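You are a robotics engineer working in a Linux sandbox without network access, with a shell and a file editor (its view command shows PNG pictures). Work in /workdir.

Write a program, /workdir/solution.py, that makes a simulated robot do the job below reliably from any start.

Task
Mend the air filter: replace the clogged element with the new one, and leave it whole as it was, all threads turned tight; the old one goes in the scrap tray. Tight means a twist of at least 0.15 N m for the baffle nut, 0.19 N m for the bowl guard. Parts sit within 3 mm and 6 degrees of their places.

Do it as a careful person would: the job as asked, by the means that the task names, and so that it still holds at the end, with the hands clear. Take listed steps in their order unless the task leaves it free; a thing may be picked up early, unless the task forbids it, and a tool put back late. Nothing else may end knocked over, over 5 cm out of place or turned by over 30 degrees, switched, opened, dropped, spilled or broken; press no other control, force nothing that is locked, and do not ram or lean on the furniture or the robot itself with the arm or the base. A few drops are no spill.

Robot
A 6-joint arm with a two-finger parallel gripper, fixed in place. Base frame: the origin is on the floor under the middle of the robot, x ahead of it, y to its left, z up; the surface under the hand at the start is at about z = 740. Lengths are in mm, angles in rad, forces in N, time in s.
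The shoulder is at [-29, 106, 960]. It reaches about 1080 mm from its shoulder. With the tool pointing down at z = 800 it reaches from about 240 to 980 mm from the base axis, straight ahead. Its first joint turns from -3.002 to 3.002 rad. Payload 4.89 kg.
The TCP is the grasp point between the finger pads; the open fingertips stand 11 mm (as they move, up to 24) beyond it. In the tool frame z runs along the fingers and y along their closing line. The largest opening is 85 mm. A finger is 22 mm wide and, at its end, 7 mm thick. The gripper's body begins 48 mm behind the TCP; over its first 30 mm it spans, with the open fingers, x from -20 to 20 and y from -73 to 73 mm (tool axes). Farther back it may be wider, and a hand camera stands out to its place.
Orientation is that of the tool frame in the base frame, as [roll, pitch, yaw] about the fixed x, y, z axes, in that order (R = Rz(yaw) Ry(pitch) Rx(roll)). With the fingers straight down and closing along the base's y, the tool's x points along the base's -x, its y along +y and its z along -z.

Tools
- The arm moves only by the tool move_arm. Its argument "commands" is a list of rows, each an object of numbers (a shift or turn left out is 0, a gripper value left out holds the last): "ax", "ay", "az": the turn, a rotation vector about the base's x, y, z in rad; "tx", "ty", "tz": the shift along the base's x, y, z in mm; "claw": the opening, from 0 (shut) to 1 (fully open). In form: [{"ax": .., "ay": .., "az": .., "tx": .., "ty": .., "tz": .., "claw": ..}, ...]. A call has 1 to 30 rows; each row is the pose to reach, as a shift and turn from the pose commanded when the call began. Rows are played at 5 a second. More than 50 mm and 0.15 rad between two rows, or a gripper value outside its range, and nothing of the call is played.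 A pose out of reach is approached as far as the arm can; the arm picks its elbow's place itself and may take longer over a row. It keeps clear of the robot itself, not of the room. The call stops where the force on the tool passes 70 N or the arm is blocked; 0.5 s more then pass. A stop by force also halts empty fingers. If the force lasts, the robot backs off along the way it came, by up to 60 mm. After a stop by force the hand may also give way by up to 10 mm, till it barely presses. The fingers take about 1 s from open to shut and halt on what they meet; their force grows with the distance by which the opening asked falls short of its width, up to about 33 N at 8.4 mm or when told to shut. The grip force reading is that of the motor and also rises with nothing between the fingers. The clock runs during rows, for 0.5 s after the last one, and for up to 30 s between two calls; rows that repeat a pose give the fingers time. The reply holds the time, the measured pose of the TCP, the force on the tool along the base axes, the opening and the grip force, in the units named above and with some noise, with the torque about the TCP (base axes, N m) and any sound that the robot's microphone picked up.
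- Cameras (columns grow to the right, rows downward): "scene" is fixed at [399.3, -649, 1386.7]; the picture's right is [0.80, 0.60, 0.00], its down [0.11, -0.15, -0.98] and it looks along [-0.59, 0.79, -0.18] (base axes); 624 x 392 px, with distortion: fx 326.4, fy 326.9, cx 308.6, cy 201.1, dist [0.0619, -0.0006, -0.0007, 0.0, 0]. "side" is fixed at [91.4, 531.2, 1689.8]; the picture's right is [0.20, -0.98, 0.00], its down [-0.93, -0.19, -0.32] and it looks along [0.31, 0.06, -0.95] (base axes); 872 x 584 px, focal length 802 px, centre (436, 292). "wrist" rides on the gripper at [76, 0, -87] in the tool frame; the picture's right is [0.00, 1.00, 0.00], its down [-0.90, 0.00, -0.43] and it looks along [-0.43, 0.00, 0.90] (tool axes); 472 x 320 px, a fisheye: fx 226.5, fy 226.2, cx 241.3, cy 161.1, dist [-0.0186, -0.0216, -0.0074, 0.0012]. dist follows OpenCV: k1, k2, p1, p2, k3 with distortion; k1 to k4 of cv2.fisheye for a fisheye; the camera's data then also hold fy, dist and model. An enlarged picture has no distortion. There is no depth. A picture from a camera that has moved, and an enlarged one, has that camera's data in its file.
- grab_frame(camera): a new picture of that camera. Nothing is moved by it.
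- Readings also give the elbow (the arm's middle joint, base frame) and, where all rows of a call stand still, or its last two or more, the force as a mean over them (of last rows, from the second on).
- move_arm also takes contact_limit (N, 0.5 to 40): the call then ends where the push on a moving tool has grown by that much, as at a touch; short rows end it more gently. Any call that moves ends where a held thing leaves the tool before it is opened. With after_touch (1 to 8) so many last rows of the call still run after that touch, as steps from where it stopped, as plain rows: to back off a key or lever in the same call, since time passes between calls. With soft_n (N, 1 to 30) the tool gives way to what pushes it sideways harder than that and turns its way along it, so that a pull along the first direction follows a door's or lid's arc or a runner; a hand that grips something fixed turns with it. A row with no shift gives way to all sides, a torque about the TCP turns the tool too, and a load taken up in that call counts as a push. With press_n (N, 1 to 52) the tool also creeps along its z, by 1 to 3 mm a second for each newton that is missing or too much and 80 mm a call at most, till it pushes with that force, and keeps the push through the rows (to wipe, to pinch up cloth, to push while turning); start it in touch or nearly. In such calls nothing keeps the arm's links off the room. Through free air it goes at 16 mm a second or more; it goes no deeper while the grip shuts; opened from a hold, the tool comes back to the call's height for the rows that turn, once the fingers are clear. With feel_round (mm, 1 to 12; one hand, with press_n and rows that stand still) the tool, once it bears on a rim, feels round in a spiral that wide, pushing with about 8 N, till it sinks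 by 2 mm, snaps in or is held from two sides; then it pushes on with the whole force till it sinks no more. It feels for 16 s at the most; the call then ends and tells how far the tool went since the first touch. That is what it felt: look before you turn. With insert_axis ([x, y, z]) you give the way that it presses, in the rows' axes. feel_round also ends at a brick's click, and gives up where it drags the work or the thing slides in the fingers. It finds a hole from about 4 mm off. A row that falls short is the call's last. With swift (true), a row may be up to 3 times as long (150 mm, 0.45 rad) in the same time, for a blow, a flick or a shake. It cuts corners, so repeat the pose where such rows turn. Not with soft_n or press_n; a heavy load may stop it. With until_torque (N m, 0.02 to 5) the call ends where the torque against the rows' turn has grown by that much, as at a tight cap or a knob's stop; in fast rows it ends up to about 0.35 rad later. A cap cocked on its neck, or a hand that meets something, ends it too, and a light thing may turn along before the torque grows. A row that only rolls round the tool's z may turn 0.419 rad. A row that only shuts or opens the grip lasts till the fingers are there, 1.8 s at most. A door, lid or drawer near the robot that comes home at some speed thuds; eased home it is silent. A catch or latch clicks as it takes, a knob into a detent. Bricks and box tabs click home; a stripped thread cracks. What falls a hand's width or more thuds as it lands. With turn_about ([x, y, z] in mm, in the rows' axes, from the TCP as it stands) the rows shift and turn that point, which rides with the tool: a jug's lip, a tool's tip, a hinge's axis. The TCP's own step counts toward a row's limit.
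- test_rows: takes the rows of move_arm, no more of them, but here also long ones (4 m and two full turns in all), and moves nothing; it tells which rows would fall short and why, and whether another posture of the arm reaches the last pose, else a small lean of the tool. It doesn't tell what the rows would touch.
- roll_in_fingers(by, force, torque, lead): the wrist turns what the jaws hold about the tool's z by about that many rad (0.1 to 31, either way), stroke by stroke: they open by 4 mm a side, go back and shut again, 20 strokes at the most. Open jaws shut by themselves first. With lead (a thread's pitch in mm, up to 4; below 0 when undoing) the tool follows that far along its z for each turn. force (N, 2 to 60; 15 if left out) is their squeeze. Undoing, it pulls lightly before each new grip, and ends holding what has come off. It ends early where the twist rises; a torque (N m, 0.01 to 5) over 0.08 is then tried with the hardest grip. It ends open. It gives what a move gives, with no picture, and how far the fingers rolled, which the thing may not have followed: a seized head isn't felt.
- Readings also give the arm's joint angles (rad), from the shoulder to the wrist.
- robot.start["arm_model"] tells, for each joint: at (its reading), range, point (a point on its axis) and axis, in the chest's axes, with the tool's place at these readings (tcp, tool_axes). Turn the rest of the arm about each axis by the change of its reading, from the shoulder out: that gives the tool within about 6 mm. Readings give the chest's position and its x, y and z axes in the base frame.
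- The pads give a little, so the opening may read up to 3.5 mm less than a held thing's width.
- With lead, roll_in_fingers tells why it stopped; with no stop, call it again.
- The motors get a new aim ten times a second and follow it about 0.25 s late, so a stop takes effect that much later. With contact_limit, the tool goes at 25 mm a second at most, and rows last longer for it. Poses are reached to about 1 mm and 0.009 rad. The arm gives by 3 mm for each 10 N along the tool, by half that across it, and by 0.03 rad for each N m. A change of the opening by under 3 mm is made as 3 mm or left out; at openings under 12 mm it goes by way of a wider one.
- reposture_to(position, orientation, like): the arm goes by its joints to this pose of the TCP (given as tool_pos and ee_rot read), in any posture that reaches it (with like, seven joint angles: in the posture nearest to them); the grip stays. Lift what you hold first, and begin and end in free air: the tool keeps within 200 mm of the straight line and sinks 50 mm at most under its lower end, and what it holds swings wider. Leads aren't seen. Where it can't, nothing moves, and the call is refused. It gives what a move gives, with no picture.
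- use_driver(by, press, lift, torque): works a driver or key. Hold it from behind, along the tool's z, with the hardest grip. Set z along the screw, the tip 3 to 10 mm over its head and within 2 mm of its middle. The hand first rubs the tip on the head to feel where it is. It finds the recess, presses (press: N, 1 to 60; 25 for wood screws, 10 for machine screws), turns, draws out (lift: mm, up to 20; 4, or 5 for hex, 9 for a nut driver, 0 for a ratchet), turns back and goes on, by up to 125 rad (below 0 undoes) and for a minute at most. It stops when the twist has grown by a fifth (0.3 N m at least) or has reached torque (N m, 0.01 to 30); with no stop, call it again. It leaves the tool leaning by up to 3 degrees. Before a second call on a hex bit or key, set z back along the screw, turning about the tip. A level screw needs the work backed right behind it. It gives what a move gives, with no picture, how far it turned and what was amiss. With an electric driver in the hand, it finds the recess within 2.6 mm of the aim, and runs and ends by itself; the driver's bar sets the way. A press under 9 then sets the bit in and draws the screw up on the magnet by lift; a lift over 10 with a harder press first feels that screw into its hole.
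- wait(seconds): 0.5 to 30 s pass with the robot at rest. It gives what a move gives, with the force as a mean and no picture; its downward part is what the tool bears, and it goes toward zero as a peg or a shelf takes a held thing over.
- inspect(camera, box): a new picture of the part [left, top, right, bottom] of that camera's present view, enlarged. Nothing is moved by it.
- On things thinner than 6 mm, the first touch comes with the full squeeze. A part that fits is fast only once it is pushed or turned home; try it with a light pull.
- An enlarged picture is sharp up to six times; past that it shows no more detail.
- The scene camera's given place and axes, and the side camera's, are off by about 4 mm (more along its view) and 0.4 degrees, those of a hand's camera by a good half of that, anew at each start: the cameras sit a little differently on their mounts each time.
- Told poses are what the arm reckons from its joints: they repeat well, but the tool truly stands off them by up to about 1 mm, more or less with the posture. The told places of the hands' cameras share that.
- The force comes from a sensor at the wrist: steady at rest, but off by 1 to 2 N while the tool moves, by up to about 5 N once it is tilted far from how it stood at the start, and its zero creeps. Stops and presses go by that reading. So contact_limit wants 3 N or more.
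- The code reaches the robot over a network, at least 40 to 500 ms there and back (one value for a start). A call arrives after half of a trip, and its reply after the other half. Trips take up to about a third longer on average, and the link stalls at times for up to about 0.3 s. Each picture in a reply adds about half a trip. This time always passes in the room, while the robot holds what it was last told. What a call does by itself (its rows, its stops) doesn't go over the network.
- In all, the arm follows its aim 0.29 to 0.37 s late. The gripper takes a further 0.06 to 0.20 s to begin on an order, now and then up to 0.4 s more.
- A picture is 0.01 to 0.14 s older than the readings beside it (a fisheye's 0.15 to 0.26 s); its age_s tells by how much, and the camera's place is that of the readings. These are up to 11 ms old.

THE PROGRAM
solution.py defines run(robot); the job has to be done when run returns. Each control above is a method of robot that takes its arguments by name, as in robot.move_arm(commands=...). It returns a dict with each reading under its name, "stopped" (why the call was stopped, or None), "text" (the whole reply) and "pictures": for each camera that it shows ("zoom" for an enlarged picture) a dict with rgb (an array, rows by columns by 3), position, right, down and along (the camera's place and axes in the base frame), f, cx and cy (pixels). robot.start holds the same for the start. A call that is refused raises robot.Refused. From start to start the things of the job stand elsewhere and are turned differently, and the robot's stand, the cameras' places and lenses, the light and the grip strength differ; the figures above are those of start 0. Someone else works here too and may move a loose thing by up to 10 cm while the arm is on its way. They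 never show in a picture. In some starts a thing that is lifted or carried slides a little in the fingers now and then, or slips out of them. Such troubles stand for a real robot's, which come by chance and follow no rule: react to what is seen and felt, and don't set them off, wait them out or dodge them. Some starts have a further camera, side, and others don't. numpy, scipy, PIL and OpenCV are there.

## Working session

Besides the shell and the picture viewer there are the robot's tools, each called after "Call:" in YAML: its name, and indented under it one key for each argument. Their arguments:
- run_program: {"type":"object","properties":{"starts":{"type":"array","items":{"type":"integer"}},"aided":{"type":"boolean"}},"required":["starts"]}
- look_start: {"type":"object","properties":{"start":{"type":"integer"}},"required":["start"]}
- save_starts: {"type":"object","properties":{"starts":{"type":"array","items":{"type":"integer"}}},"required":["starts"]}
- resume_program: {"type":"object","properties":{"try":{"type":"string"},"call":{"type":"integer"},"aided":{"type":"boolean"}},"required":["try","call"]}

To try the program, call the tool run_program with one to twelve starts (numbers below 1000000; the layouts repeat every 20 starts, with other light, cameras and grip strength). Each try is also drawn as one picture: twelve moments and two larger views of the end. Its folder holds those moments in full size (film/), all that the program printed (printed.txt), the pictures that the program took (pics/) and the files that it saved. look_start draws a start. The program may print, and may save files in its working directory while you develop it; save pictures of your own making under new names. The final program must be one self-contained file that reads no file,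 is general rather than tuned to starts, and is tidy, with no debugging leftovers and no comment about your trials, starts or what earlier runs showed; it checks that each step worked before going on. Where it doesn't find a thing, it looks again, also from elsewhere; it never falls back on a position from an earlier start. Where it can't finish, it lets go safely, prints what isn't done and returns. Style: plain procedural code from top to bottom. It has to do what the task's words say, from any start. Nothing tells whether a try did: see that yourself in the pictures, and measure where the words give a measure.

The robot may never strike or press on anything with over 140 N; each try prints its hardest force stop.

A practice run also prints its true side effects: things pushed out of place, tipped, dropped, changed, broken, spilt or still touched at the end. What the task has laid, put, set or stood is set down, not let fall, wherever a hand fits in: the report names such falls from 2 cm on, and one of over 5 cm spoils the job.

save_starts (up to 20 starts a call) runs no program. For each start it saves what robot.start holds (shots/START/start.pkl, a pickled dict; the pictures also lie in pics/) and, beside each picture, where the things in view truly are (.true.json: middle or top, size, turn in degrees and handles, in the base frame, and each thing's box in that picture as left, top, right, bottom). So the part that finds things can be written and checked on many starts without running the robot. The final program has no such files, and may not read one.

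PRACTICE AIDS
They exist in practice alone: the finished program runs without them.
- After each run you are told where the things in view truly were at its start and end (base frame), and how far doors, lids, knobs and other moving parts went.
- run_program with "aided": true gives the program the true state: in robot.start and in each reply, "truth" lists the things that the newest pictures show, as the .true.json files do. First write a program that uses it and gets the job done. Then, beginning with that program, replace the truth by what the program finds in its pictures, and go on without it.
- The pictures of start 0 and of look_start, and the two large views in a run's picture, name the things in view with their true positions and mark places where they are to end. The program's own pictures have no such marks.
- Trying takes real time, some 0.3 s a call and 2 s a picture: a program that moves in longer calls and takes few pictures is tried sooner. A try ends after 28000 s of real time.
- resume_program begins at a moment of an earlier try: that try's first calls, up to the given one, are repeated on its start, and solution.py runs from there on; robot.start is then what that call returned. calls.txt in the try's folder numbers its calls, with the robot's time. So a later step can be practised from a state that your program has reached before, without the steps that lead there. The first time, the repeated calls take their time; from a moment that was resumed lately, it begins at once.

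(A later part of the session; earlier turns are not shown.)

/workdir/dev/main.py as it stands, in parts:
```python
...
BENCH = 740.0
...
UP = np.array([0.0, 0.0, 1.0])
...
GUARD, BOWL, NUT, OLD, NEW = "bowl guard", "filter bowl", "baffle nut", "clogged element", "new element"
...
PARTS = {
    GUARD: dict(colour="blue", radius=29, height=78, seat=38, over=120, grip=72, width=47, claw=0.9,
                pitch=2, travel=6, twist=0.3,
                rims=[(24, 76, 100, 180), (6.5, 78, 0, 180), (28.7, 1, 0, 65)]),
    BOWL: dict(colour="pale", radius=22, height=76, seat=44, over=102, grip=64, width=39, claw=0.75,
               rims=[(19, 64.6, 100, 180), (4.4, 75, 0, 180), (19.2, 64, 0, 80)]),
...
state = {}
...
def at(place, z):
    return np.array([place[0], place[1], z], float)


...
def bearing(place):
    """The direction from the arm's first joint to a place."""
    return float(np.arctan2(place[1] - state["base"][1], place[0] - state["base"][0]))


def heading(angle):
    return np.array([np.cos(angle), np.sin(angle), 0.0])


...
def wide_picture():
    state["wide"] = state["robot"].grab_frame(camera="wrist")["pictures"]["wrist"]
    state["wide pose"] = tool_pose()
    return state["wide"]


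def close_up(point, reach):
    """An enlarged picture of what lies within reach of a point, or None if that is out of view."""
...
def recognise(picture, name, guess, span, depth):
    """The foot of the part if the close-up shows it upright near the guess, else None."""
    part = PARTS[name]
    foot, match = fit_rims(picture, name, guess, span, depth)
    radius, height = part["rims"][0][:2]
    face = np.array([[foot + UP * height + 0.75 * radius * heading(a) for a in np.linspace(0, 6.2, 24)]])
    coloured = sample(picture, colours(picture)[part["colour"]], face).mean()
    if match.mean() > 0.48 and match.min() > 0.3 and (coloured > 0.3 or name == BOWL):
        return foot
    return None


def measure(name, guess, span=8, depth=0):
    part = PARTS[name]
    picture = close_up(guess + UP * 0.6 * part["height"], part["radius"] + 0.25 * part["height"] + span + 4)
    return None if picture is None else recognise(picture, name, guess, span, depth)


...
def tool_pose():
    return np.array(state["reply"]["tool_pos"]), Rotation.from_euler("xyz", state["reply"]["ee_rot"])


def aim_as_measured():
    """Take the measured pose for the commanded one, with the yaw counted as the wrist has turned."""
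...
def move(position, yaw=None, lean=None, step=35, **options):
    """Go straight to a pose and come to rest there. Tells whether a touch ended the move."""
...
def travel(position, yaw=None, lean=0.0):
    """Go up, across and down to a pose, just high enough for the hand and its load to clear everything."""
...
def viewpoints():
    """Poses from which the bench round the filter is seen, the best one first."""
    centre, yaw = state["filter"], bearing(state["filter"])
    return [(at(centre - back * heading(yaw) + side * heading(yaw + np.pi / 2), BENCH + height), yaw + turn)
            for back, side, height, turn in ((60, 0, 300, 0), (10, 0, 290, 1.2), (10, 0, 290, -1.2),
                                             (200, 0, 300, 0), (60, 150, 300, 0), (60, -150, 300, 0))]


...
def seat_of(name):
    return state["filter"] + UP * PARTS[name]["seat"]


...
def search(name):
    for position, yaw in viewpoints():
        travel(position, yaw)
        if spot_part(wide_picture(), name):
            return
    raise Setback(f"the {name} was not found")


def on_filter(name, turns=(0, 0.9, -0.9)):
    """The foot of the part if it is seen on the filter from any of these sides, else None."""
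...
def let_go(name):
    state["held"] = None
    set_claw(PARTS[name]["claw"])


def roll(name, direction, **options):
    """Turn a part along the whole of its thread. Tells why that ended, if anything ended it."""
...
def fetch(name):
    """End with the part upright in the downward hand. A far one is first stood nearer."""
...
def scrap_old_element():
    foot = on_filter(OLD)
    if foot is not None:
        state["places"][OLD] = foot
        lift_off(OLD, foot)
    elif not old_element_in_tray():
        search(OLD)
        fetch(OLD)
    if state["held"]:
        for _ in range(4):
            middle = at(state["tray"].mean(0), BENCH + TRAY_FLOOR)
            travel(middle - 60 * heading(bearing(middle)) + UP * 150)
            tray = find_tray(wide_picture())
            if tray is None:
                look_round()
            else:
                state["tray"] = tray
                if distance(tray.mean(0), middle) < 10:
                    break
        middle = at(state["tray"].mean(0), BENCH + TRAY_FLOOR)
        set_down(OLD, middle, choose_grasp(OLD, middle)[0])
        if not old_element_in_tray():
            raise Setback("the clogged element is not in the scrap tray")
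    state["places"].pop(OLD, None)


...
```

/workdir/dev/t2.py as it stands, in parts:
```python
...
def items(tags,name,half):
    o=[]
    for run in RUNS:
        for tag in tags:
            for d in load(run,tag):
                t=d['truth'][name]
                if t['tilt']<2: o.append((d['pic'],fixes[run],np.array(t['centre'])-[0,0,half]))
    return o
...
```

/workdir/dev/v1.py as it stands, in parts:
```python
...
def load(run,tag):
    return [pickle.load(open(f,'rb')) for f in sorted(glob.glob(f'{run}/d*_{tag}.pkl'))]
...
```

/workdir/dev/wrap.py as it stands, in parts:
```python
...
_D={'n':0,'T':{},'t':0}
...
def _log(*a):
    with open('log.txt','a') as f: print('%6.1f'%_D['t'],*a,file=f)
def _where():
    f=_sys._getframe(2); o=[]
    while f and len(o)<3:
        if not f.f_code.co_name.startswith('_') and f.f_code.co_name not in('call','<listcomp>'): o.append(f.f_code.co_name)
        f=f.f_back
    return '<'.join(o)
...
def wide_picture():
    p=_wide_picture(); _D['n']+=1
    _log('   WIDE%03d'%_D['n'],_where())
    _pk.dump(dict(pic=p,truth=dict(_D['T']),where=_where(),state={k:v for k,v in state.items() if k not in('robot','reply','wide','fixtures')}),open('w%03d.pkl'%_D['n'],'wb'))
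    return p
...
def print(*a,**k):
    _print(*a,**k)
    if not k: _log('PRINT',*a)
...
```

View /workdir/runs/015_start131/film.png

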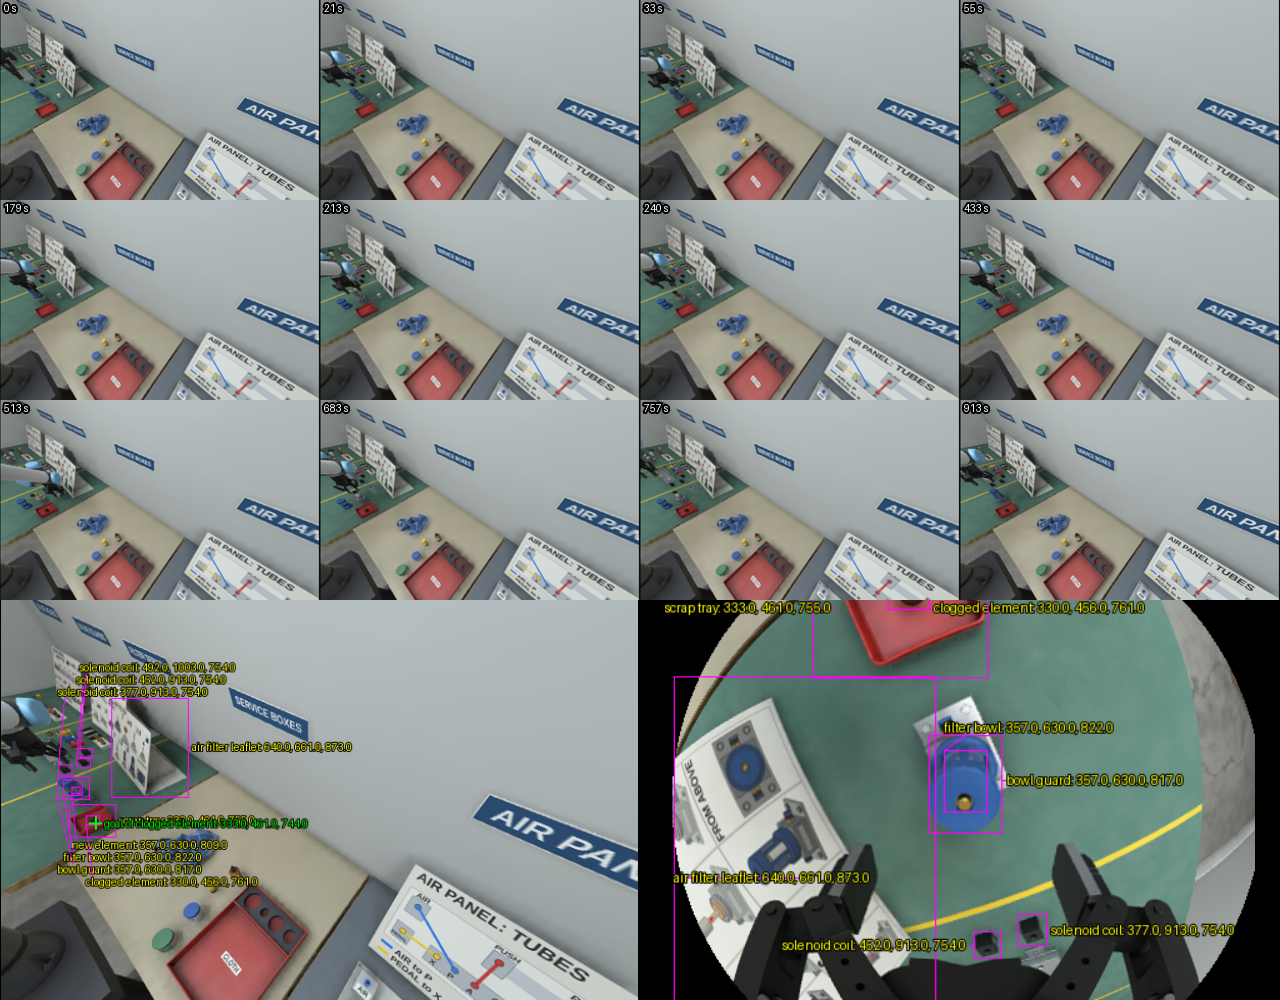

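```bash
cd /workdir; cat dev/sheet.py; R=runs/015_start125; python3 dev/sheet.py view/m.png 3 400 $R/w023.pkl $R/w024.pkl $R/s025.pkl $R/w026.pkl $R/w032.pkl runs/015_start127/s028.pkl; sed -n 85,116p $R/log.txt | cut -c1-200
```

```text
import sys,cv2,numpy as np,pickle,glob,os
out,nc,H=sys.argv[1],int(sys.argv[2]),int(sys.argv[3]); ims=[]
for f in sys.argv[4:]:
    i=pickle.load(open(f,'rb'))['pic']['rgb'][...,::-1]
    s=H/i.shape[0]; i=cv2.resize(i,(int(i.shape[1]*s),H),interpolation=cv2.INTER_AREA if s<1 else cv2.INTER_CUBIC)
    cv2.putText(i,f.split("start")[-1][:-4],(4,16),0,0.5,(0,255,255),1); ims.append(i)
rows=[np.hstack(ims[k:k+nc]) for k in range(0,len(ims),nc)]
W=max(r.shape[1] for r in rows)
cv2.imwrite(out,np.vstack([np.pad(r,((0,0),(0,W-r.shape[1]),(0,0))) for r in rows]))
 480.6    SEE022 measure<on_filter<scrap_old_element clogged element OK [356.  630.5 792.5] d [-0.2  0.1 -3.5] m [0.75 0.62 0.84] err [-1.   0.5  0.5]
 481.8 #82 move set_claw<reach_down<lift_off {'n': 1, 'claw': 0.55} [355.8, 630.0, 885.3] [-3.14, 0.004, -2.007] F [0.4, 0.2, 0.3] Tz 0.01 gap 47.2  
 485.4 #83 move move<reach_down<lift_off {'contact_limit': 6, 'n': 14, 'miss': [-0.2, 0.3, 0.3]} [355.9, 630.7, 826.3] [-3.14, 0.004, -2.007] F [0.2, 0.1, 0.9] Tz 0.02 gap 47.2  
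 487.0 #84 move set_claw<close_on<lift_off {'n': 1, 'claw': 0} [356.0, 630.6, 826.4] [-3.14, 0.004, -2.007] F [0.7, -0.2, 0.9] Tz 0.01 gap 23.1  
 490.7 #85 move move<lift_off<scrap_old_element {'contact_limit': 15, 'n': 15, 'miss': [-0.2, -0.4, -0.1]} [355.9, 630.1, 886.9] [-3.14, 0.004, -2.007] F [0.5, 0.3, 0.2] Tz 0.0 gap 23.1  
 493.3 #86 move move<travel<scrap_old_element {'n': 9, 'miss': [0.4, 0.1, 0.2]} [354.3, 417.5, 894.2] [-3.14, -0.003, -2.183] F [0.3, 0.2, 0.2] Tz 0.0 gap 23.1  
 493.3    WIDE023 scrap_old_element<run<run
 496.1 #88 move move<travel<look_round {'n': 9, 'miss': [0.1, 0.4, -0.5]} [330.7, 576.5, 1039.5] [-3.136, 0.0, -2.014] F [0.1, -0.1, 0.3] Tz 0.01 gap 23.1  
 496.1    WIDE024 look_round<scrap_old_element<run
 496.1    SEE025 measure<spot_part<look_round new element OK [480.1 647.  740. ] d [0.1 2.  0. ] m [0.44 0.71 0.45] err [  92.1 -150.     0. ]
 500.7 #91 move move<travel<scrap_old_element {'n': 9, 'miss': [-0.0, -0.3, 0.4]} [353.7, 416.7, 894.4] [-3.14, 0.004, -2.187] F [0.3, 0.3, 0.5] Tz 0.02 gap 23.1  
 500.7    WIDE026 scrap_old_element<run<run
 503.5 #93 move move<travel<look_round {'n': 9, 'miss': [-0.0, 0.3, 0.0]} [330.6, 576.4, 1040.0] [-3.135, 0.0, -2.012] F [0.1, 0.1, 0.1] Tz 0.0 gap 23.1  
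 503.5    WIDE027 look_round<scrap_old_element<run
 507.5 #95 move move<travel<scrap_old_element {'n': 9, 'miss': [0.0, 0.7, 0.2]} [353.4, 417.9, 894.2] [-3.138, 0.005, -2.18] F [-0.1, 0.5, 0.4] Tz 0.01 gap 23.1  
 507.5    WIDE028 scrap_old_element<run<run
 510.3 #97 move move<travel<look_round {'n': 9, 'miss': [0.3, -0.7, -0.3]} [330.9, 575.4, 1039.7] [-3.136, -0.002, -2.012] F [0.1, 0.1, 0.1] Tz 0.0 gap 23.1  
 510.3    WIDE029 look_round<scrap_old_element<run
 514.3 #99 move move<travel<scrap_old_element {'n': 9, 'miss': [-0.4, -0.1, 0.3]} [352.8, 416.7, 894.3] [-3.141, 0.005, -2.185] F [0.1, 0.3, 0.4] Tz 0.01 gap 23.1  
 514.3    WIDE030 scrap_old_element<run<run
 517.1 #101 move move<travel<look_round {'n': 9, 'miss': [-0.1, 0.5, -0.3]} [330.5, 576.6, 1039.7] [3.14, 0.003, -2.011] F [0.2, 0.3, 0.1] Tz 0.0 gap 23.1  
 517.1    WIDE031 look_round<scrap_old_element<run
 517.1 #103 test None every row is in reach
 521.1 #104 move move<travel<set_down {'n': 9, 'miss': [0.3, -0.2, 0.3]} [388.9, 465.5, 841.3] [-3.138, -0.002, -2.185] F [-0.2, 0.5, 0.5] Tz 0.01 gap 23.1  
 522.5 #105 move move<travel<set_down {'n': 3, 'miss': [0.2, 0.2, 0.2]} [388.8, 465.9, 823.2] [-3.14, -0.002, -2.185] F [0.0, 0.6, 1.0] Tz 0.01 gap 23.1  
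 525.1 #106 move move<set_down<scrap_old_element {'contact_limit': 5, 'n': 9, 'miss': [0.4, 0.1, 0.3]} [389.0, 465.8, 792.3] [-3.14, -0.002, -2.185] F [0.2, 0.7, 0.5] Tz 0.0 gap 23.1  
 527.6 #107 move move<set_down<scrap_old_element {'contact_limit': 4, 'n': 15, 'miss': [0.4, -0.5, 10.4]} [389.0, 465.2, 778.4] [-3.14, -0.002, -2.185] F [0.4, 0.8, 1.0] Tz 0.0 gap 23.1  STOP stopped 
 529.0 #108 move set_claw<let_go<set_down {'n': 1, 'claw': 0.55} [389.0, 465.2, 778.4] [-3.14, -0.002, -2.185] F [0.4, 0.4, 0.9] Tz 0.01 gap 47.2  
 530.5 #109 move move<set_down<scrap_old_element {'n': 4, 'miss': [-1.0, 0.6, 0.2]} [388.0, 465.8, 833.2] [-3.138, 0.002, -2.185] F [0.6, 0.9, 0.3] Tz 0.0 gap 47.2  
 533.1 #110 move move<travel<old_element_in_tray {'n': 9, 'miss': [-0.0, 0.6, -0.3]} [330.6, 576.7, 1039.7] [3.14, 0.002, -2.016] F [0.5, 0.2, 0.4] Tz 0.0 gap 47.2  
 533.1    WIDE032 old_element_in_tray<scrap_old_element<run
 534.8 #112 move move<travel<look_round {'n': 3, 'miss': [0.1, 0.5, -0.4]} [330.7, 576.6, 1039.6] [3.14, 0.002, -2.016] F [0.3, 0.3, 0.3] Tz 0.0 gap 47.2  
```

View /workdir/view/m.png

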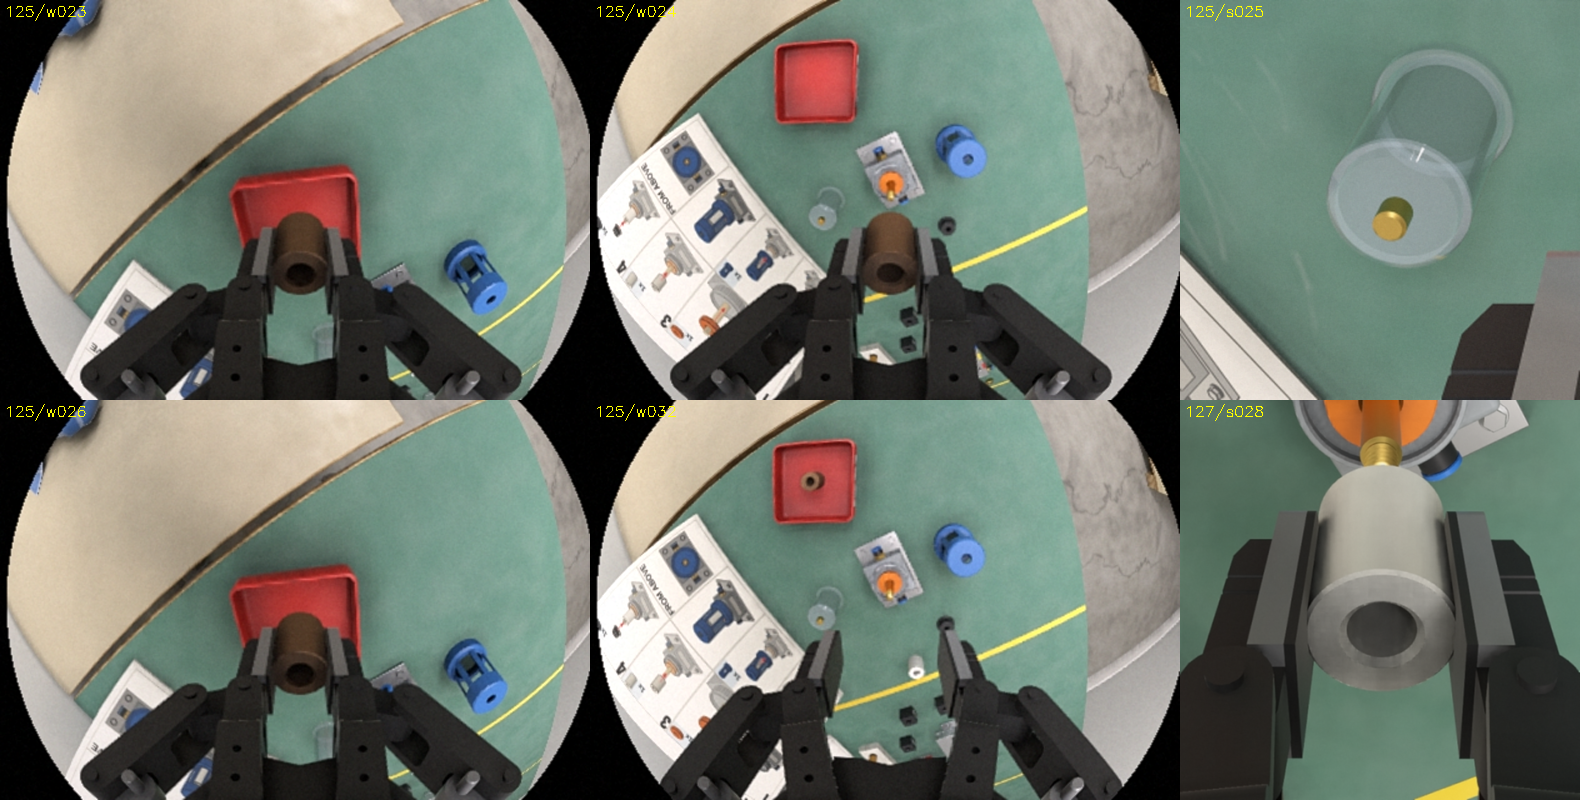

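```bash
cd /workdir; cat > dev/stats.py <<'E'
import sys,re,glob,numpy as np,collections
T=collections.defaultdict(list);F=collections.defaultdict(list)
for pat in sys.argv[1:]:
  for f in sorted(glob.glob(pat+'/log.txt')):
    for l in open(f):
        m=re.search(r'SEE(\d+) (\S+) (.+?) (OK|NO) \[.*?\] d \[.*?\] m \[(.*?)\] err \[(.*?)\]',l)
        if not m: continue
        mm=np.array(m[5].split(),float); e=np.array(m[6].split(),float); w=m[2].split('<'); w=w[1] if w[0]=='measure' else w[0]
        (T if np.linalg.norm(e[:2])<5 and abs(e[2])<8 else F)[(m[3],w)].append((mm.mean(),mm.min(),f.split('/')[1]+'/'+m[1],m[4],e))
for k,v in sorted(T.items()):
    a=min(v,key=lambda x:x[0]); b=min(v,key=lambda x:x[1]); E=np.array([x[4] for x in v])
    print('T %-16s %-18s n=%3d mean>=%.2f %s min>=%.2f %s NO=%d'%(*k,len(v),a[0],a[2],b[1],b[2],sum(x[3]=='NO' for x in v)),'dz %.1f..%.1f'%(E[:,2].min(),E[:,2].max()))
for k,v in sorted(F.items()):
    a=max(v,key=lambda x:x[0]); b=max(v,key=lambda x:x[1])
    print('F %-16s %-18s n=%3d mean<=%.2f %s min<=%.2f %s OK=%d'%(*k,len(v),a[0],a[2],b[1],b[2],sum(x[3]=='OK' for x in v)))
E
python3 dev/stats.py 'runs/014*' 'runs/015*'; grep -n -B8 "search<fetch" runs/015_start130/log.txt | cut -c1-200 | head -20
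```

```text
T baffle nut       lower_onto_filter  n= 16 mean>=0.70 015_start130/036 min>=0.55 014_start103/036 NO=0 dz -1.5..-0.2
T baffle nut       on_filter          n= 36 mean>=0.78 014_start108/020 min>=0.73 014_start108/036 NO=0 dz -0.8..0.8
T baffle nut       pick_up            n= 32 mean>=0.83 014_start103/035 min>=0.79 014_start103/035 NO=0 dz 0.0..0.0
T baffle nut       spot_part          n=  1 mean>=0.85 015_start130/033 min>=0.79 015_start130/033 NO=0 dz 0.0..0.0
T baffle nut       take_off           n= 16 mean>=0.83 014_start108/021 min>=0.81 014_start103/021 NO=0 dz 0.0..0.0
T bowl guard       calibrate          n= 78 mean>=0.75 014_start101/004 min>=0.70 014_start108/004 NO=0 dz -4.3..3.4
T bowl guard       find_filter        n= 15 mean>=0.74 014_start108/002 min>=0.67 015_start129/002 NO=0 dz 0.0..0.0
T bowl guard       lower_onto_filter  n= 16 mean>=0.73 015_start122/050 min>=0.69 015_start129/054 NO=0 dz -1.2..0.3
T bowl guard       on_filter          n= 36 mean>=0.77 014_start103/048 min>=0.74 014_start103/048 NO=0 dz -0.4..0.9
T bowl guard       pick_up            n= 32 mean>=0.73 014_start103/045 min>=0.69 014_start103/046 NO=0 dz 0.0..0.0
T bowl guard       take_off           n= 16 mean>=0.73 014_start103/015 min>=0.70 014_start103/015 NO=0 dz 0.0..0.0
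T clogged element  on_filter          n= 16 mean>=0.71 014_start108/022 min>=0.58 014_start108/022 NO=0 dz -0.1..0.9
T filter bowl      lower_onto_filter  n= 17 mean>=0.66 015_start127/049 min>=0.53 015_start129/038 NO=0 dz -0.8..1.3
T filter bowl      on_filter          n= 32 mean>=0.65 014_start117/017 min>=0.57 014_start117/017 NO=0 dz -1.8..2.4
T filter bowl      pick_up            n= 36 mean>=0.67 015_start133/037 min>=0.57 015_start133/037 NO=0 dz 0.0..0.0
T filter bowl      take_off           n= 16 mean>=0.67 015_start134/018 min>=0.59 014_start117/018 NO=0 dz 0.0..0.0
T new element      lower_onto_filter  n= 17 mean>=0.67 015_start133/028 min>=0.47 014_start103/031 NO=1 dz -0.4..1.0
T new element      on_filter          n= 16 mean>=0.78 014_start103/032 min>=0.60 014_start103/032 NO=0 dz 0.2..1.4
T new element      pick_up            n= 38 mean>=0.74 015_start122/034 min>=0.62 015_start122/034 NO=0 dz 0.0..0.0
T new element      spot_part          n= 18 mean>=0.84 015_start130/009 min>=0.74 015_start122/009 NO=0 dz 0.0..0.0
F baffle nut       pick_up            n=  1 mean<=0.06 015_start130/031 min<=0.04 015_start130/031 OK=0
F bowl guard       calibrate          n=  2 mean<=0.79 015_start124/007 min<=0.77 015_start124/007 OK=2
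F bowl guard       find_filter        n=  1 mean<=0.78 015_start124/002 min<=0.74 015_start124/002 OK=1
F filter bowl      on_filter          n=  6 mean<=0.39 015_start131/039 min<=0.22 015_start131/040 OK=0
F filter bowl      spot_part          n=  3 mean<=0.23 015_start129/040 min<=0.15 015_start129/040 OK=0
F new element      on_filter          n=  3 mean<=0.47 015_start127/033 min<=0.21 015_start127/035 OK=0
F new element      pick_up            n=  2 mean<=0.24 015_start125/034 min<=0.05 015_start125/037 OK=0
F new element      spot_part          n= 16 mean<=0.53 015_start125/025 min<=0.44 015_start125/025 OK=1
122- 539.9 #118 move set_claw<pick_up<fetch {'n': 1, 'claw': 0.55} [331.2, 574.5, 1039.6] [-3.138, 0.0, -2.016] F [0.7, -0.7, -0.4] Tz -0.02 gap 46.8  
123- 542.5      TRUTH moved baffle nut [454.0, 530.0, 748.0] tilt 0
124- 542.5 #119 move move<travel<pick_up {'n': 9, 'miss': [0.5, -0.1, 0.4]} [393.5, 509.9, 827.4] [-3.138, 0.002, -2.147] F [0.4, -0.5, -0.2] Tz 0.0 gap 46.8  
125- 544.0      TRUTH moved baffle nut [457.0, 531.0, 748.0] tilt 0
126- 544.0 #120 move move<travel<pick_up {'n': 3, 'miss': [0.5, 0.1, -0.2]} [393.5, 510.1, 824.3] [-3.138, 0.002, -2.147] F [0.5, -0.2, -0.1] Tz 0.0 gap 46.8  
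127- 544.0    SEE031 measure<pick_up<fetch baffle nut NO [396.7 504.4 740. ] d [ 3.7 -5.6  0. ] m [0.05 0.04 0.1 ] err [-60.3 -26.6   0. ]
128- 546.0 #122 move move<travel<search {'n': 3, 'miss': [0.6, -0.2, -0.6]} [393.7, 509.8, 826.4] [-3.136, 0.002, -2.147] F [0.8, -0.5, 0.2] Tz 0.0 gap 46.8  
129- 548.8 #123 move move<travel<search {'n': 9, 'miss': [-0.4, -0.1, 0.5]} [331.1, 575.4, 1040.5] [-3.137, 0.0, -2.014] F [0.6, -0.4, 0.0] Tz -0.02 gap 46.8  
130: 548.8    WIDE032 search<fetch<put_on
```

```bash
cd /workdir; python3 - <<'E'
s=open('dev/main.py').read()
s=s.replace('''    if match.mean() > 0.48 and match.min() > 0.3 and (coloured > 0.3 or name == BOWL):''','''    if match.mean() > 0.56 and match.min() > 0.35 and (coloured > 0.3 or name in (BOWL, state["held"])):''')
s=s.replace('''travel(middle - 60 * heading(bearing(middle)) + UP * 150)''','''travel(middle + 55 * heading(bearing(middle)) + UP * 150)''')
open('dev/main.py','w').write(s)
s=open('dev/wrap.py').read()
s=s.replace('''_log('   WIDE%03d'%_D['n'],_where())''','''_log('   WIDE%03d'%_D['n'],'#%d'%_D['c'],_where())''')
open('dev/wrap.py','w').write(s)
E
cat > dev/mk.py <<'E'
# usage: mk.py RUNDIR WNNN TESTFILE  -> solution.py that resumes with the saved state and runs job()
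import sys,pickle,zlib,base64,numpy as np,re
R,W,T=sys.argv[1:4]
st=pickle.load(open(f'runs/{R}/{W}.pkl','rb'))['state']; st['fixtures']=pickle.load(open(f'runs/{R}/map.pkl','rb'))['fixtures']
blob=base64.b64encode(zlib.compress(pickle.dumps(st))).decode()
src=open('dev/main.py').read()+open('dev/wrap.py').read()+f'''
import zlib as _z, base64 as _b
def _resume(robot):
    state.update(_pk.loads(_z.decompress(_b.b64decode("{blob}"))))
    state['robot']=robot; state['reply']=robot.wait(seconds=.5); aim_as_measured(); wide_picture()
    job()
_run=_resume
'''+open(T).read()
open('solution.py','w').write(src)
L=open(f'runs/{R}/log.txt').read().split('\n')
i=[k for k,l in enumerate(L) if 'WIDE'+W[1:] in l][0]
for l in L[i-2:i+2]: print(l[:110])
E
grep -n WIDE runs/015_start120/log.txt
cat > dev/j1.py <<'E'
def job():
    rb=state['robot']
    name=NEW; part=PARTS[name]
    fetch(name)
    home = seat_of(name) + UP * part.get("travel", 0)
    for off in [(1,0),(0,1.5),(-2,0),(0,-3),(2.5,2.5)]:
        travel(state["filter"] + UP * (part["over"] + part["grip"] + 15))
        foot = measure(name, tool_pose()[0] - UP * part["grip"], 6, 10)
        point = home + tool_pose()[0] - foot + [*off,0]
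        move(at(point, point[2] - home[2] + BENCH + part["over"] + 3))
        for k in range(3):
            if not move(at(state['aim'],point[2]+5), step=4, contact_limit=6):
                move(at(state['aim'],point[2]-5), step=1.5, contact_limit=5)
            print(off,'short by',round(state['aim'][2]-point[2],1),'xy',(state['aim']-point)[:2].round(1))
            if state['aim'][2]-point[2]<2: break
            state['reply']=r=rb.move_arm(commands=[{}]*3,press_n=8,feel_round=4); aim_as_measured()
            print('   ',r['text'][:400], (state['aim']-point).round(1))
        move(at(state["aim"], BENCH + part["over"] + part["grip"] + 15), step=5)
E
python3 dev/mk.py 015_start120 w025 dev/j1.py
```

```text
3:   5.2    WIDE001 find_filter<run<run
18:  40.3    WIDE008 survey<run<run
21:  45.5    WIDE010 survey<run<run
23:  52.1    WIDE011 survey<run<run
25:  56.3    WIDE012 survey<run<run
28:  59.3    WIDE013 look_round<take_off<run
48: 210.5    WIDE016 look_round<take_off<run
63: 243.2    WIDE019 look_round<take_off<run
89: 484.2    WIDE023 scrap_old_element<run<run
97: 498.7    WIDE024 old_element_in_tray<scrap_old_element<run
99: 500.9    WIDE025 look_round<put_on<run
120: 536.0    WIDE030 look_round<put_on<run
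144: 726.3    WIDE035 look_round<put_on<run
164: 760.9    WIDE040 look_round<put_on<run
 498.7    WIDE024 old_element_in_tray<scrap_old_element<run
 500.9 #94 move move<travel<look_round {'n': 3, 'miss': [0.1, -0.1, 0.0]} [333.4, 624.8, 1040.0] [3.14, -0.004
 500.9    WIDE025 look_round<put_on<run
 500.9 #96 test None every row is in reach
```

Call:
resume_program:
  try: "015_start120"
  call: 94
  aided: true

```text
start 120: the program ran to its end; ended at 626 s after 52 calls; force stops 0; side effects: filter element is still touched; picture: runs/016_start120/film.png
truly, at the start (base frame, mm): swirl ring middle [357.0, 680.0, 788.0], turned -90.0 degrees; new element middle [506.0, 685.0, 757.0], turned 58.0 degrees; filter bowl middle [357.0, 680.0, 822.0], turned -90.0 degrees; bowl guard middle [357.0, 680.0, 817.0], turned -90.0 degrees; clogged element middle [357.0, 680.0, 809.0], turned -90.0 degrees; filter scrap top [370.0, 546.0, 744.0], turned -105.0 degrees; scrap tray middle [370.0, 546.0, 755.0], turned -105.0 degrees; air filter leaflet middle [653.0, 685.0, 873.0], turned -86.0 degrees
truly, at the end (base frame, mm): swirl ring middle [357.0, 680.0, 788.0], turned -89.0 degrees; new element middle [357.0, 680.0, 870.0], turned 88.0 degrees; filter bowl middle [249.0, 582.0, 778.0], turned -84.0 degrees; baffle nut middle [276.0, 778.0, 748.0], turned -83.0 degrees; bowl guard middle [256.0, 682.0, 779.0], turned -80.0 degrees; clogged element middle [368.0, 537.0, 761.0], turned -96.0 degrees; filter scrap top [370.0, 546.0, 744.0], turned -105.0 degrees; scrap tray middle [370.0, 546.0, 755.0], turned -105.0 degrees; air filter leaflet middle [653.0, 685.0, 873.0], turned -86.0 degrees; solenoid coil middle [377.0, 963.0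, 754.0], turned -90.0 degrees; solenoid coil middle [452.0, 963.0, 754.0], turned -90.0 degrees; solenoid coil middle [492.0, 1053.0, 754.0], turned -90.0 degrees
(1, 0) short by 30.1 xy [-0.1  0.3]
    t: 533.5
tool_pos: [357.7, 679.4, 826.0]
ee_rot: [3.138, 0.014, -1.988]
wrist_force: [-0.8, 1.4, 0.8]
mean force: [-1.41, -0.29, 6.0]
wrist_torque: [0.01, -0.12, -0.01]
finger_gap: 23.2
finger_force: 24.4
joint angles: [0.974, 0.754, 0.0, 1.361, 2.129, 1.564, -0.178]
elbow: [218.0, 245.1, 1270.0]
joints allow a turn about the tool's z of: [3.142, -2.793]
the tool went since the first touch: [-0.7, [-1.  -1.3  0. ]
(1, 0) short by 0.0 xy [-1.3 -0.6]
(0, 1.5) short by 31.5 xy [ 0.3 -0.8]
    t: 555.6
tool_pos: [357.9, 679.6, 825.9]
ee_rot: [3.135, 0.002, -1.988]
wrist_force: [-1.1, 1.4, 1.2]
mean force: [-1.0, -1.21, 6.3]
wrist_torque: [0.0, -0.04, -0.02]
finger_gap: 23.2
finger_force: 25.2
joint angles: [0.974, 0.759, 0.0, 1.349, 2.108, 1.564, -0.18]
elbow: [219.0, 245.9, 1268.1]
joints allow a turn about the tool's z of: [3.142, -2.793]
the tool went since the first touch: [0.2, -1. [ 0.3 -2.6  0.9]
(0, 1.5) short by 0.9 xy [ 0.1 -2.3]
(-2, 0) short by 31.3 xy [0.9 0.2]
    t: 579.1
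tool_pos: [358.0, 679.6, 825.9]
ee_rot: [3.14, 0.009, -1.986]
wrist_force: [-1.2, 1.0, 1.4]
mean force: [2.24, 0.58, 5.11]
wrist_torque: [-0.01, -0.14, 0.0]
finger_gap: 23.2
finger_force: 25.0
joint angles: [0.976, 0.757, 0.0, 1.354, 2.119, 1.567, -0.18]
elbow: [217.9, 246.0, 1269.1]
joints allow a turn about the tool's z of: [3.142, -2.793]
the tool went since the first touch: [1.3, -0.6 [ 2.3 -0.6  0.3]
(-2, 0) short by 0.2 xy [ 2.2 -0.2]
(0, -3) short by 41.7 xy [0.5 0.7]
    t: 598.1
tool_pos: [357.5, 681.1, 825.8]
ee_rot: [3.14, 0.009, -1.986]
wrist_force: [-0.7, -0.2, 0.6]
mean force: [-0.68, 0.94, 3.53]
wrist_torque: [-0.01, -0.09, -0.01]
finger_gap: 23.2
finger_force: 24.9
joint angles: [0.976, 0.759, 0.0, 1.351, 2.117, 1.567, -0.18]
elbow: [218.0, 246.0, 1268.1]
joints allow a turn about the tool's z of: [3.142, -2.793]
the tool went since the first touch: [0.1,  [0.  3.7 0.4]
(0, -3) short by 0.4 xy [-0.3  3.4]
(2.5, 2.5) short by 42.0 xy [-0.5 -0.3]
    t: 618.6
tool_pos: [357.7, 680.1, 825.9]
ee_rot: [3.135, -0.003, -1.986]
wrist_force: [-0.7, -0.5, 1.0]
mean force: [-2.19, -1.18, 4.93]
wrist_torque: [0.07, -0.07, 0.0]
finger_gap: 23.2
finger_force: 24.8
joint angles: [0.974, 0.761, 0.0, 1.342, 2.1, 1.564, -0.182]
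elbow: [218.8, 247.0, 1268.0]
joints allow a turn about the tool's z of: [3.142, -2.793]
the tool went since the first touch: [-1.9,  [-2.4 -2.5  0.5]
(2.5, 2.5) short by 0.5 xy [-2.5 -2.6]
```

```bash
cd /workdir; cat > dev/j1.py <<'E'
def job():
  rb=state['robot']
  for name in (NUT,BOWL,GUARD):
    part=PARTS[name]
    fetch(name)
    home = seat_of(name) + UP * part.get("travel", 0)
    for off in [(1,0),(0,1.5),(-2,0),(0,-3),(1.5,1.5)]:
        travel(state["filter"] + UP * (part["over"] + part["grip"] + 15))
        foot = measure(name, tool_pose()[0] - UP * part["grip"], 6, 10)
        point = home + tool_pose()[0] - foot + [*off,0]
        move(at(point, point[2] - home[2] + BENCH + part["over"] + 3))
        for k in range(2):
            if not move(at(state['aim'],point[2]+5), step=4, contact_limit=6):
                move(at(state['aim'],point[2]-5), step=1.5, contact_limit=5)
            print(name,off,'short by',round(state['aim'][2]-point[2],1),'xy',(state['aim']-point)[:2].round(1),state['reply']['wrist_force'])
            if state['aim'][2]-point[2]<2 or k: break
            state['reply']=r=rb.move_arm(commands=[{}]*3,press_n=8,feel_round=4); aim_as_measured()
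            print('   ',r['text'].split('the tool went')[-1][:200], (state['aim']-point).round(1))
        if off!=(1.5,1.5): move(at(state["aim"], BENCH + part["over"] + part["grip"] + 15), step=5)
    state["places"][name] = seat_of(name)
    if 'pitch' in part: print(roll(name, 1, force=15, torque=part["twist"]))
    let_go(name); print(on_filter(name)-seat_of(name))
E
python3 dev/mk.py 015_start120 w030 dev/j1.py
```

```text
 533.0    SEE029 measure<on_filter<put_on new element OK [357.  679.5 792.4] d [-0.4 -0.4 -3.6] m [0.9  0.62 0
 536.0 #115 move move<travel<look_round {'n': 7, 'miss': [-0.0, -0.8, 0.1]} [333.3, 624.1, 1040.1] [3.14, 0.00
 536.0    WIDE030 look_round<put_on<run
 536.0 #117 test None every row is in reach
```

Call:
resume_program:
  try: "015_start120"
  call: 115
  aided: true

```text
start 120: the program ran to its end; ended at 1083 s after 141 calls; force stops 0; side effects: none; picture: runs/017_start120/film.png
truly, at the start (base frame, mm): swirl ring middle [357.0, 680.0, 788.0], turned -90.0 degrees; new element middle [506.0, 685.0, 757.0], turned 58.0 degrees; filter bowl middle [357.0, 680.0, 822.0], turned -90.0 degrees; bowl guard middle [357.0, 680.0, 817.0], turned -90.0 degrees; clogged element middle [357.0, 680.0, 809.0], turned -90.0 degrees; filter scrap top [370.0, 546.0, 744.0], turned -105.0 degrees; scrap tray middle [370.0, 546.0, 755.0], turned -105.0 degrees; air filter leaflet middle [653.0, 685.0, 873.0], turned -86.0 degrees
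truly, at the end (base frame, mm): swirl ring middle [357.0, 680.0, 788.0], turned -90.0 degrees; new element middle [357.0, 680.0, 809.0], turned 82.0 degrees; filter bowl middle [358.0, 680.0, 822.0], turned -92.0 degrees; baffle nut middle [357.0, 680.0, 834.0], turned 89.0 degrees; bowl guard middle [357.0, 680.0, 817.0], turned -71.0 degrees; clogged element middle [368.0, 537.0, 761.0], turned -96.0 degrees; filter scrap top [370.0, 546.0, 744.0], turned -105.0 degrees; scrap tray middle [370.0, 546.0, 755.0], turned -105.0 degrees; air filter leaflet middle [653.0, 685.0, 873.0], turned -86.0 degrees; solenoid coil middle [377.0, 963.0, 754.0], turned -90.0 degrees; solenoid coil middle [452.0, 963.0, 754.0], turned -90.0 degrees; solenoid coil middle [492.0, 1053.0, 754.0], turned -90.0 degrees
baffle nut (1, 0) short by -1.1 xy [-1.   0.7] [-1.1, 0.2, 0.9]
baffle nut (0, 1.5) short by -1.3 xy [ 0.4 -0.9] [-0.6, -0.2, 0.6]
baffle nut (-2, 0) short by -1.0 xy [1.9 0.3] [3.5, -0.4, 0.6]
baffle nut (0, -3) short by 1.7 xy [-1.  -0.3] [-0.8, 0.2, 1.0]
baffle nut (1.5, 1.5) short by 0.9 xy [ 0.3 -0.1] [-1.7, -0.3, 1.2]
the twist at the wrist rose to the torque asked for
[-0.19234067 -0.04815204 -0.248     ]
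filter bowl (1, 0) short by -0.8 xy [-0.1  0.1] [-0.5, -0.7, 1.4]
filter bowl (0, 1.5) short by -0.6 xy [-0.2 -0.2] [-0.3, -0.5, 1.1]
filter bowl (-2, 0) short by -0.6 xy [ 1.1 -0. ] [0.1, 0.1, 0.4]
filter bowl (0, -3) short by 9.9 xy [-0.3  0.7] [-0.1, 1.0, 0.0]
     since the first touch: [-1.1, 1.0, -1.0]
chest position: [-0.2, -0.1, 959.8]
chest axes: [[1.0, 0.0, 0.0001], [0.0, 1.0, 0.0001], [-0.0001, -0.0001, 1.0]] [-1.4  2.8 -2. ]
filter bowl (0, -3) short by -2.1 xy [-1.2  2.9] [-0.3, -0.3, 1.0]
filter bowl (1.5, 1.5) short by 2.6 xy [-0.4 -0. ] [-0.6, -0.3, 1.1]
     since the first touch: [-2.1, -2.8, -2.2]
chest position: [-0.1, -0.0, 959.8]
chest axes: [[1.0, 0.0, 0.0], [0.0, 1.0, 0.0], [0.0, 0.0, 1.0]]
stopped in row 3: it sank and bears again, or is held fro [-2.8 -3.4 -0.5]
filter bowl (1.5, 1.5) short by -0.5 xy [-2.6 -2.8] [-0.1, 0.4, 1.4]
[-0.33462954  0.0687373  -1.562     ]
bowl guard (1, 0) short by -0.7 xy [-1.1  0.1] [-0.2, 0.0, 1.0]
bowl guard (0, 1.5) short by -1.0 xy [ 0.3 -0.9] [-0.6, -0.1, 0.6]
bowl guard (-2, 0) short by -0.7 xy [2.  0.2] [4.0, 0.4, 0.8]
bowl guard (0, -3) short by -0.1 xy [-1.1  1.8] [-0.1, 6.1, 0.4]
bowl guard (1.5, 1.5) short by -0.9 xy [-1.2 -0.6] [-4.3, -0.8, 1.8]
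the twist at the wrist rose to the torque asked for
[-0.09054513 -0.03422029 -0.14      ]
```

```bash
cd /workdir; cat > dev/j2.py <<'E'
def drop(name,target,h):
    fetch(name); part=PARTS[name]
    move(at(state['aim'],BENCH+h+part['grip']))
    d=target-state['aim'][:2]; n=max(3,int(np.linalg.norm(d)/30)+1)
    rows=[dict(tx=float(d[0]*k/n),ty=float(d[1]*k/n),claw=0. if k<n-1 else part['claw']) for k in range(1,n+1)]
    state['held']=None
    state['reply']=state['robot'].move_arm(commands=rows+rows[-1:]*3); aim_as_measured()
    move(at(state['aim'],BENCH+300)); wide_picture(); print(name,_D['T'][name])
def job():
    for name,t in ((GUARD,(200,560)),(BOWL,(190,680)),(NUT,(230,790)),(NEW,(500,770))):
        drop(name,np.array(t,float),100)
    for p,y in viewpoints()[:3]:
        move(p,y); wide_picture()
    for name in (GUARD,BOWL,NUT,NEW):
        c=np.array(_D['T'][name]['centre'])
        for dy,h in((0,200),(1.2,120)):
            move(at(state['aim'],BENCH+200)); move(at(c,BENCH+200),bearing(c)+dy); move(at(c,BENCH+h)); wide_picture()
            p=close_up(c,PARTS[name]['height']*.6+25); recognise(p,name,at(c,BENCH),8,0)
E
python3 dev/mk.py 015_start120 w025 dev/j2.py
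```

```text
 498.7    WIDE024 old_element_in_tray<scrap_old_element<run
 500.9 #94 move move<travel<look_round {'n': 3, 'miss': [0.1, -0.1, 0.0]} [333.4, 624.8, 1040.0] [3.14, -0.004
 500.9    WIDE025 look_round<put_on<run
 500.9 #96 test None every row is in reach
```

Call:
resume_program:
  try: "015_start120"
  call: 94
  aided: true

```text
start 120: the program crashed; ended at 522 s after 12 calls; force stops 0; side effects: none; picture: runs/018_start120/film.png
truly, at the start (base frame, mm): swirl ring middle [357.0, 680.0, 788.0], turned -90.0 degrees; new element middle [506.0, 685.0, 757.0], turned 58.0 degrees; filter bowl middle [357.0, 680.0, 822.0], turned -90.0 degrees; bowl guard middle [357.0, 680.0, 817.0], turned -90.0 degrees; clogged element middle [357.0, 680.0, 809.0], turned -90.0 degrees; filter scrap top [370.0, 546.0, 744.0], turned -105.0 degrees; scrap tray middle [370.0, 546.0, 755.0], turned -105.0 degrees; air filter leaflet middle [653.0, 685.0, 873.0], turned -86.0 degrees
truly, at the end (base frame, mm): swirl ring middle [357.0, 680.0, 788.0], turned -90.0 degrees; new element middle [506.0, 685.0, 757.0], turned 58.0 degrees; filter bowl middle [249.0, 581.0, 778.0], turned -84.0 degrees; baffle nut middle [276.0, 778.0, 748.0], turned -83.0 degrees; bowl guard middle [184.0, 628.0, 767.0], turned -128.0 degrees; clogged element middle [368.0, 537.0, 761.0], turned -96.0 degrees; filter scrap top [370.0, 546.0, 744.0], turned -105.0 degrees; scrap tray middle [370.0, 546.0, 755.0], turned -105.0 degrees
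Traceback (most recent call last):
  File "solution.py", line 852, in run
    try: _run(_Proxy(robot))
         ~~~~^^^^^^^^^^^^^^^
  File "solution.py", line 859, in _resume
    job()
    ~~~^^
  File "solution.py", line 871, in job
    drop(name,np.array(t,float),100)
    ~~~~^^^^^^^^^^^^^^^^^^^^^^^^^^^^
  File "solution.py", line 867, in drop
    state['reply']=state['robot'].move_arm(commands=rows+rows[-1:]*3); aim_as_measured()
                   ~~~~~~~~~~~~~~~~~~~~~~~^^^^^^^^^^^^^^^^^^^^^^^^^^^
  File "solution.py", line 820, in call
    if 'tx' in l: a['miss']=np.round(np.array(r['tool_pos'])-state['aim']-[l['tx'],l['ty'],l['tz']],1).tolist()
                                                                                           ~^^^^^^
KeyError: 'tz'
```

```bash
cd /workdir; sed -i "s/ty=float(d\[1\]\*k\/n),/ty=float(d[1]*k\/n),tz=0.,/" dev/j2.py; python3 dev/mk.py 015_start120 w025 dev/j2.py
```

```text
 498.7    WIDE024 old_element_in_tray<scrap_old_element<run
 500.9 #94 move move<travel<look_round {'n': 3, 'miss': [0.1, -0.1, 0.0]} [333.4, 624.8, 1040.0] [3.14, -0.004
 500.9    WIDE025 look_round<put_on<run
 500.9 #96 test None every row is in reach
```

Call:
resume_program:
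  try: "015_start120"
  call: 94
  aided: true

```text
start 120: the program ran to its end; ended at 662 s after 97 calls; force stops 0; side effects: none; picture: runs/019_start120/film.png
truly, at the start (base frame, mm): swirl ring middle [357.0, 680.0, 788.0], turned -90.0 degrees; new element middle [506.0, 685.0, 757.0], turned 58.0 degrees; filter bowl middle [357.0, 680.0, 822.0], turned -90.0 degrees; bowl guard middle [357.0, 680.0, 817.0], turned -90.0 degrees; clogged element middle [357.0, 680.0, 809.0], turned -90.0 degrees; filter scrap top [370.0, 546.0, 744.0], turned -105.0 degrees; scrap tray middle [370.0, 546.0, 755.0], turned -105.0 degrees; air filter leaflet middle [653.0, 685.0, 873.0], turned -86.0 degrees
truly, at the end (base frame, mm): swirl ring middle [357.0, 680.0, 788.0], turned -90.0 degrees; new element middle [536.0, 706.0, 752.0], turned 35.0 degrees; filter bowl middle [257.0, 628.0, 761.0], turned -107.0 degrees; baffle nut middle [220.0, 790.0, 748.0], turned -138.0 degrees; bowl guard middle [167.0, 673.0, 779.0], turned 157.0 degrees; clogged element middle [368.0, 537.0, 761.0], turned -96.0 degrees; filter scrap top [370.0, 546.0, 744.0], turned -105.0 degrees; air filter leaflet middle [653.0, 685.0, 873.0], turned -86.0 degrees; scrap tray middle [370.0, 546.0, 755.0], turned -105.0 degrees; solenoid coil middle [452.0, 963.0, 754.0], turned -90.0 degrees; solenoid coil middle [377.0, 963.0, 754.0], turned -90.0 degrees; solenoid coil middle [492.0, 1053.0, 754.0], turned -90.0 degrees; silencer middle [582.0, 1058.0, 769.0], turned -90.0 degrees; silencer middle [582.0, 1108.0, 769.0], turned -90.0 degrees
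bowl guard {'name': 'bowl guard', 'centre': [167.0, 673.0, 779.0], 'size': [58.0, 58.0, 78.0], 'yaw': 157.0, 'tilt': 180, 'foot_top_z': [740.0, 818.0]}
filter bowl {'name': 'filter bowl', 'centre': [257.0, 628.0, 761.0], 'size': [44.0, 44.0, 76.0], 'yaw': -107.0, 'tilt': 92, 'foot_top_z': [730.0, 791.0]}
baffle nut {'name': 'baffle nut', 'centre': [220.0, 790.0, 748.0], 'size': [30.0, 30.0, 16.0], 'yaw': -138.0, 'tilt': 180, 'foot_top_z': [740.0, 756.0]}
new element {'name': 'new element', 'centre': [536.0, 706.0, 752.0], 'size': [25.0, 25.0, 34.0], 'yaw': 35.0, 'tilt': 90, 'foot_top_z': [735.0, 768.0]}
```

```bash
cd /workdir; R=runs/019_start120; ls $R/*.pkl | tr '\n' ' '; grep -E "TRUTH|PRINT|WIDE" $R/log.txt | cut -c1-150; python3 dev/sheet.py view/m.png 4 400 $(ls $R/s*.pkl | tail -8) $(ls $R/w*.pkl | tail -11 | head -3)
```

```text
runs/019_start120/s002.pkl runs/019_start120/s003.pkl runs/019_start120/s005.pkl runs/019_start120/s006.pkl runs/019_start120/s008.pkl runs/019_start120/s009.pkl runs/019_start120/s011.pkl runs/019_start120/s012.pkl runs/019_start120/s018.pkl runs/019_start120/s020.pkl runs/019_start120/s022.pkl runs/019_start120/s024.pkl runs/019_start120/s026.pkl runs/019_start120/s028.pkl runs/019_start120/s030.pkl runs/019_start120/s032.pkl runs/019_start120/w001.pkl runs/019_start120/w004.pkl runs/019_start120/w007.pkl runs/019_start120/w010.pkl runs/019_start120/w013.pkl runs/019_start120/w014.pkl runs/019_start120/w015.pkl runs/019_start120/w016.pkl runs/019_start120/w017.pkl runs/019_start120/w019.pkl runs/019_start120/w021.pkl runs/019_start120/w023.pkl runs/019_start120/w025.pkl runs/019_start120/w027.pkl runs/019_start120/w029.pkl runs/019_start120/w031.pkl  502.2    WIDE001 #2 run<<module>
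 519.7      TRUTH moved bowl guard [167.0, 673.0, 779.0] tilt 180
 521.8    WIDE004 #14 drop<job<run
 521.8 PRINT bowl guard {'name': 'bowl guard', 'centre': [167.0, 673.0, 779.0], 'size': [58.0, 58.0, 78.0], 'yaw': 157.0, 'tilt': 180, 'foot_top_z': [
 538.1      TRUTH moved filter bowl [257.0, 628.0, 761.0] tilt 92
 540.3    WIDE007 #26 drop<job<run
 540.3 PRINT filter bowl {'name': 'filter bowl', 'centre': [257.0, 628.0, 761.0], 'size': [44.0, 44.0, 76.0], 'yaw': -107.0, 'tilt': 92, 'foot_top_z':
 558.5      TRUTH moved baffle nut [220.0, 790.0, 748.0] tilt 180
 560.9    WIDE010 #39 drop<job<run
 560.9 PRINT baffle nut {'name': 'baffle nut', 'centre': [220.0, 790.0, 748.0], 'size': [30.0, 30.0, 16.0], 'yaw': -138.0, 'tilt': 180, 'foot_top_z': 
 577.8      TRUTH moved new element [536.0, 706.0, 752.0] tilt 90
 579.5    WIDE013 #51 drop<job<run
 579.5 PRINT new element {'name': 'new element', 'centre': [536.0, 706.0, 752.0], 'size': [25.0, 25.0, 34.0], 'yaw': 35.0, 'tilt': 90, 'foot_top_z': [
 582.8    WIDE014 #53 job<run<<module>
 587.0    WIDE015 #55 job<run<<module>
 593.7    WIDE016 #57 job<run<<module>
 602.0    WIDE017 #61 job<run<<module>
 610.2    WIDE019 #66 job<run<<module>
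 618.9    WIDE021 #71 job<run<<module>
 627.2    WIDE023 #76 job<run<<module>
 635.3    WIDE025 #81 job<run<<module>
 643.6    WIDE027 #86 job<run<<module>
 652.6    WIDE029 #91 job<run<<module>
 661.0    WIDE031 #96 job<run<<module>
```

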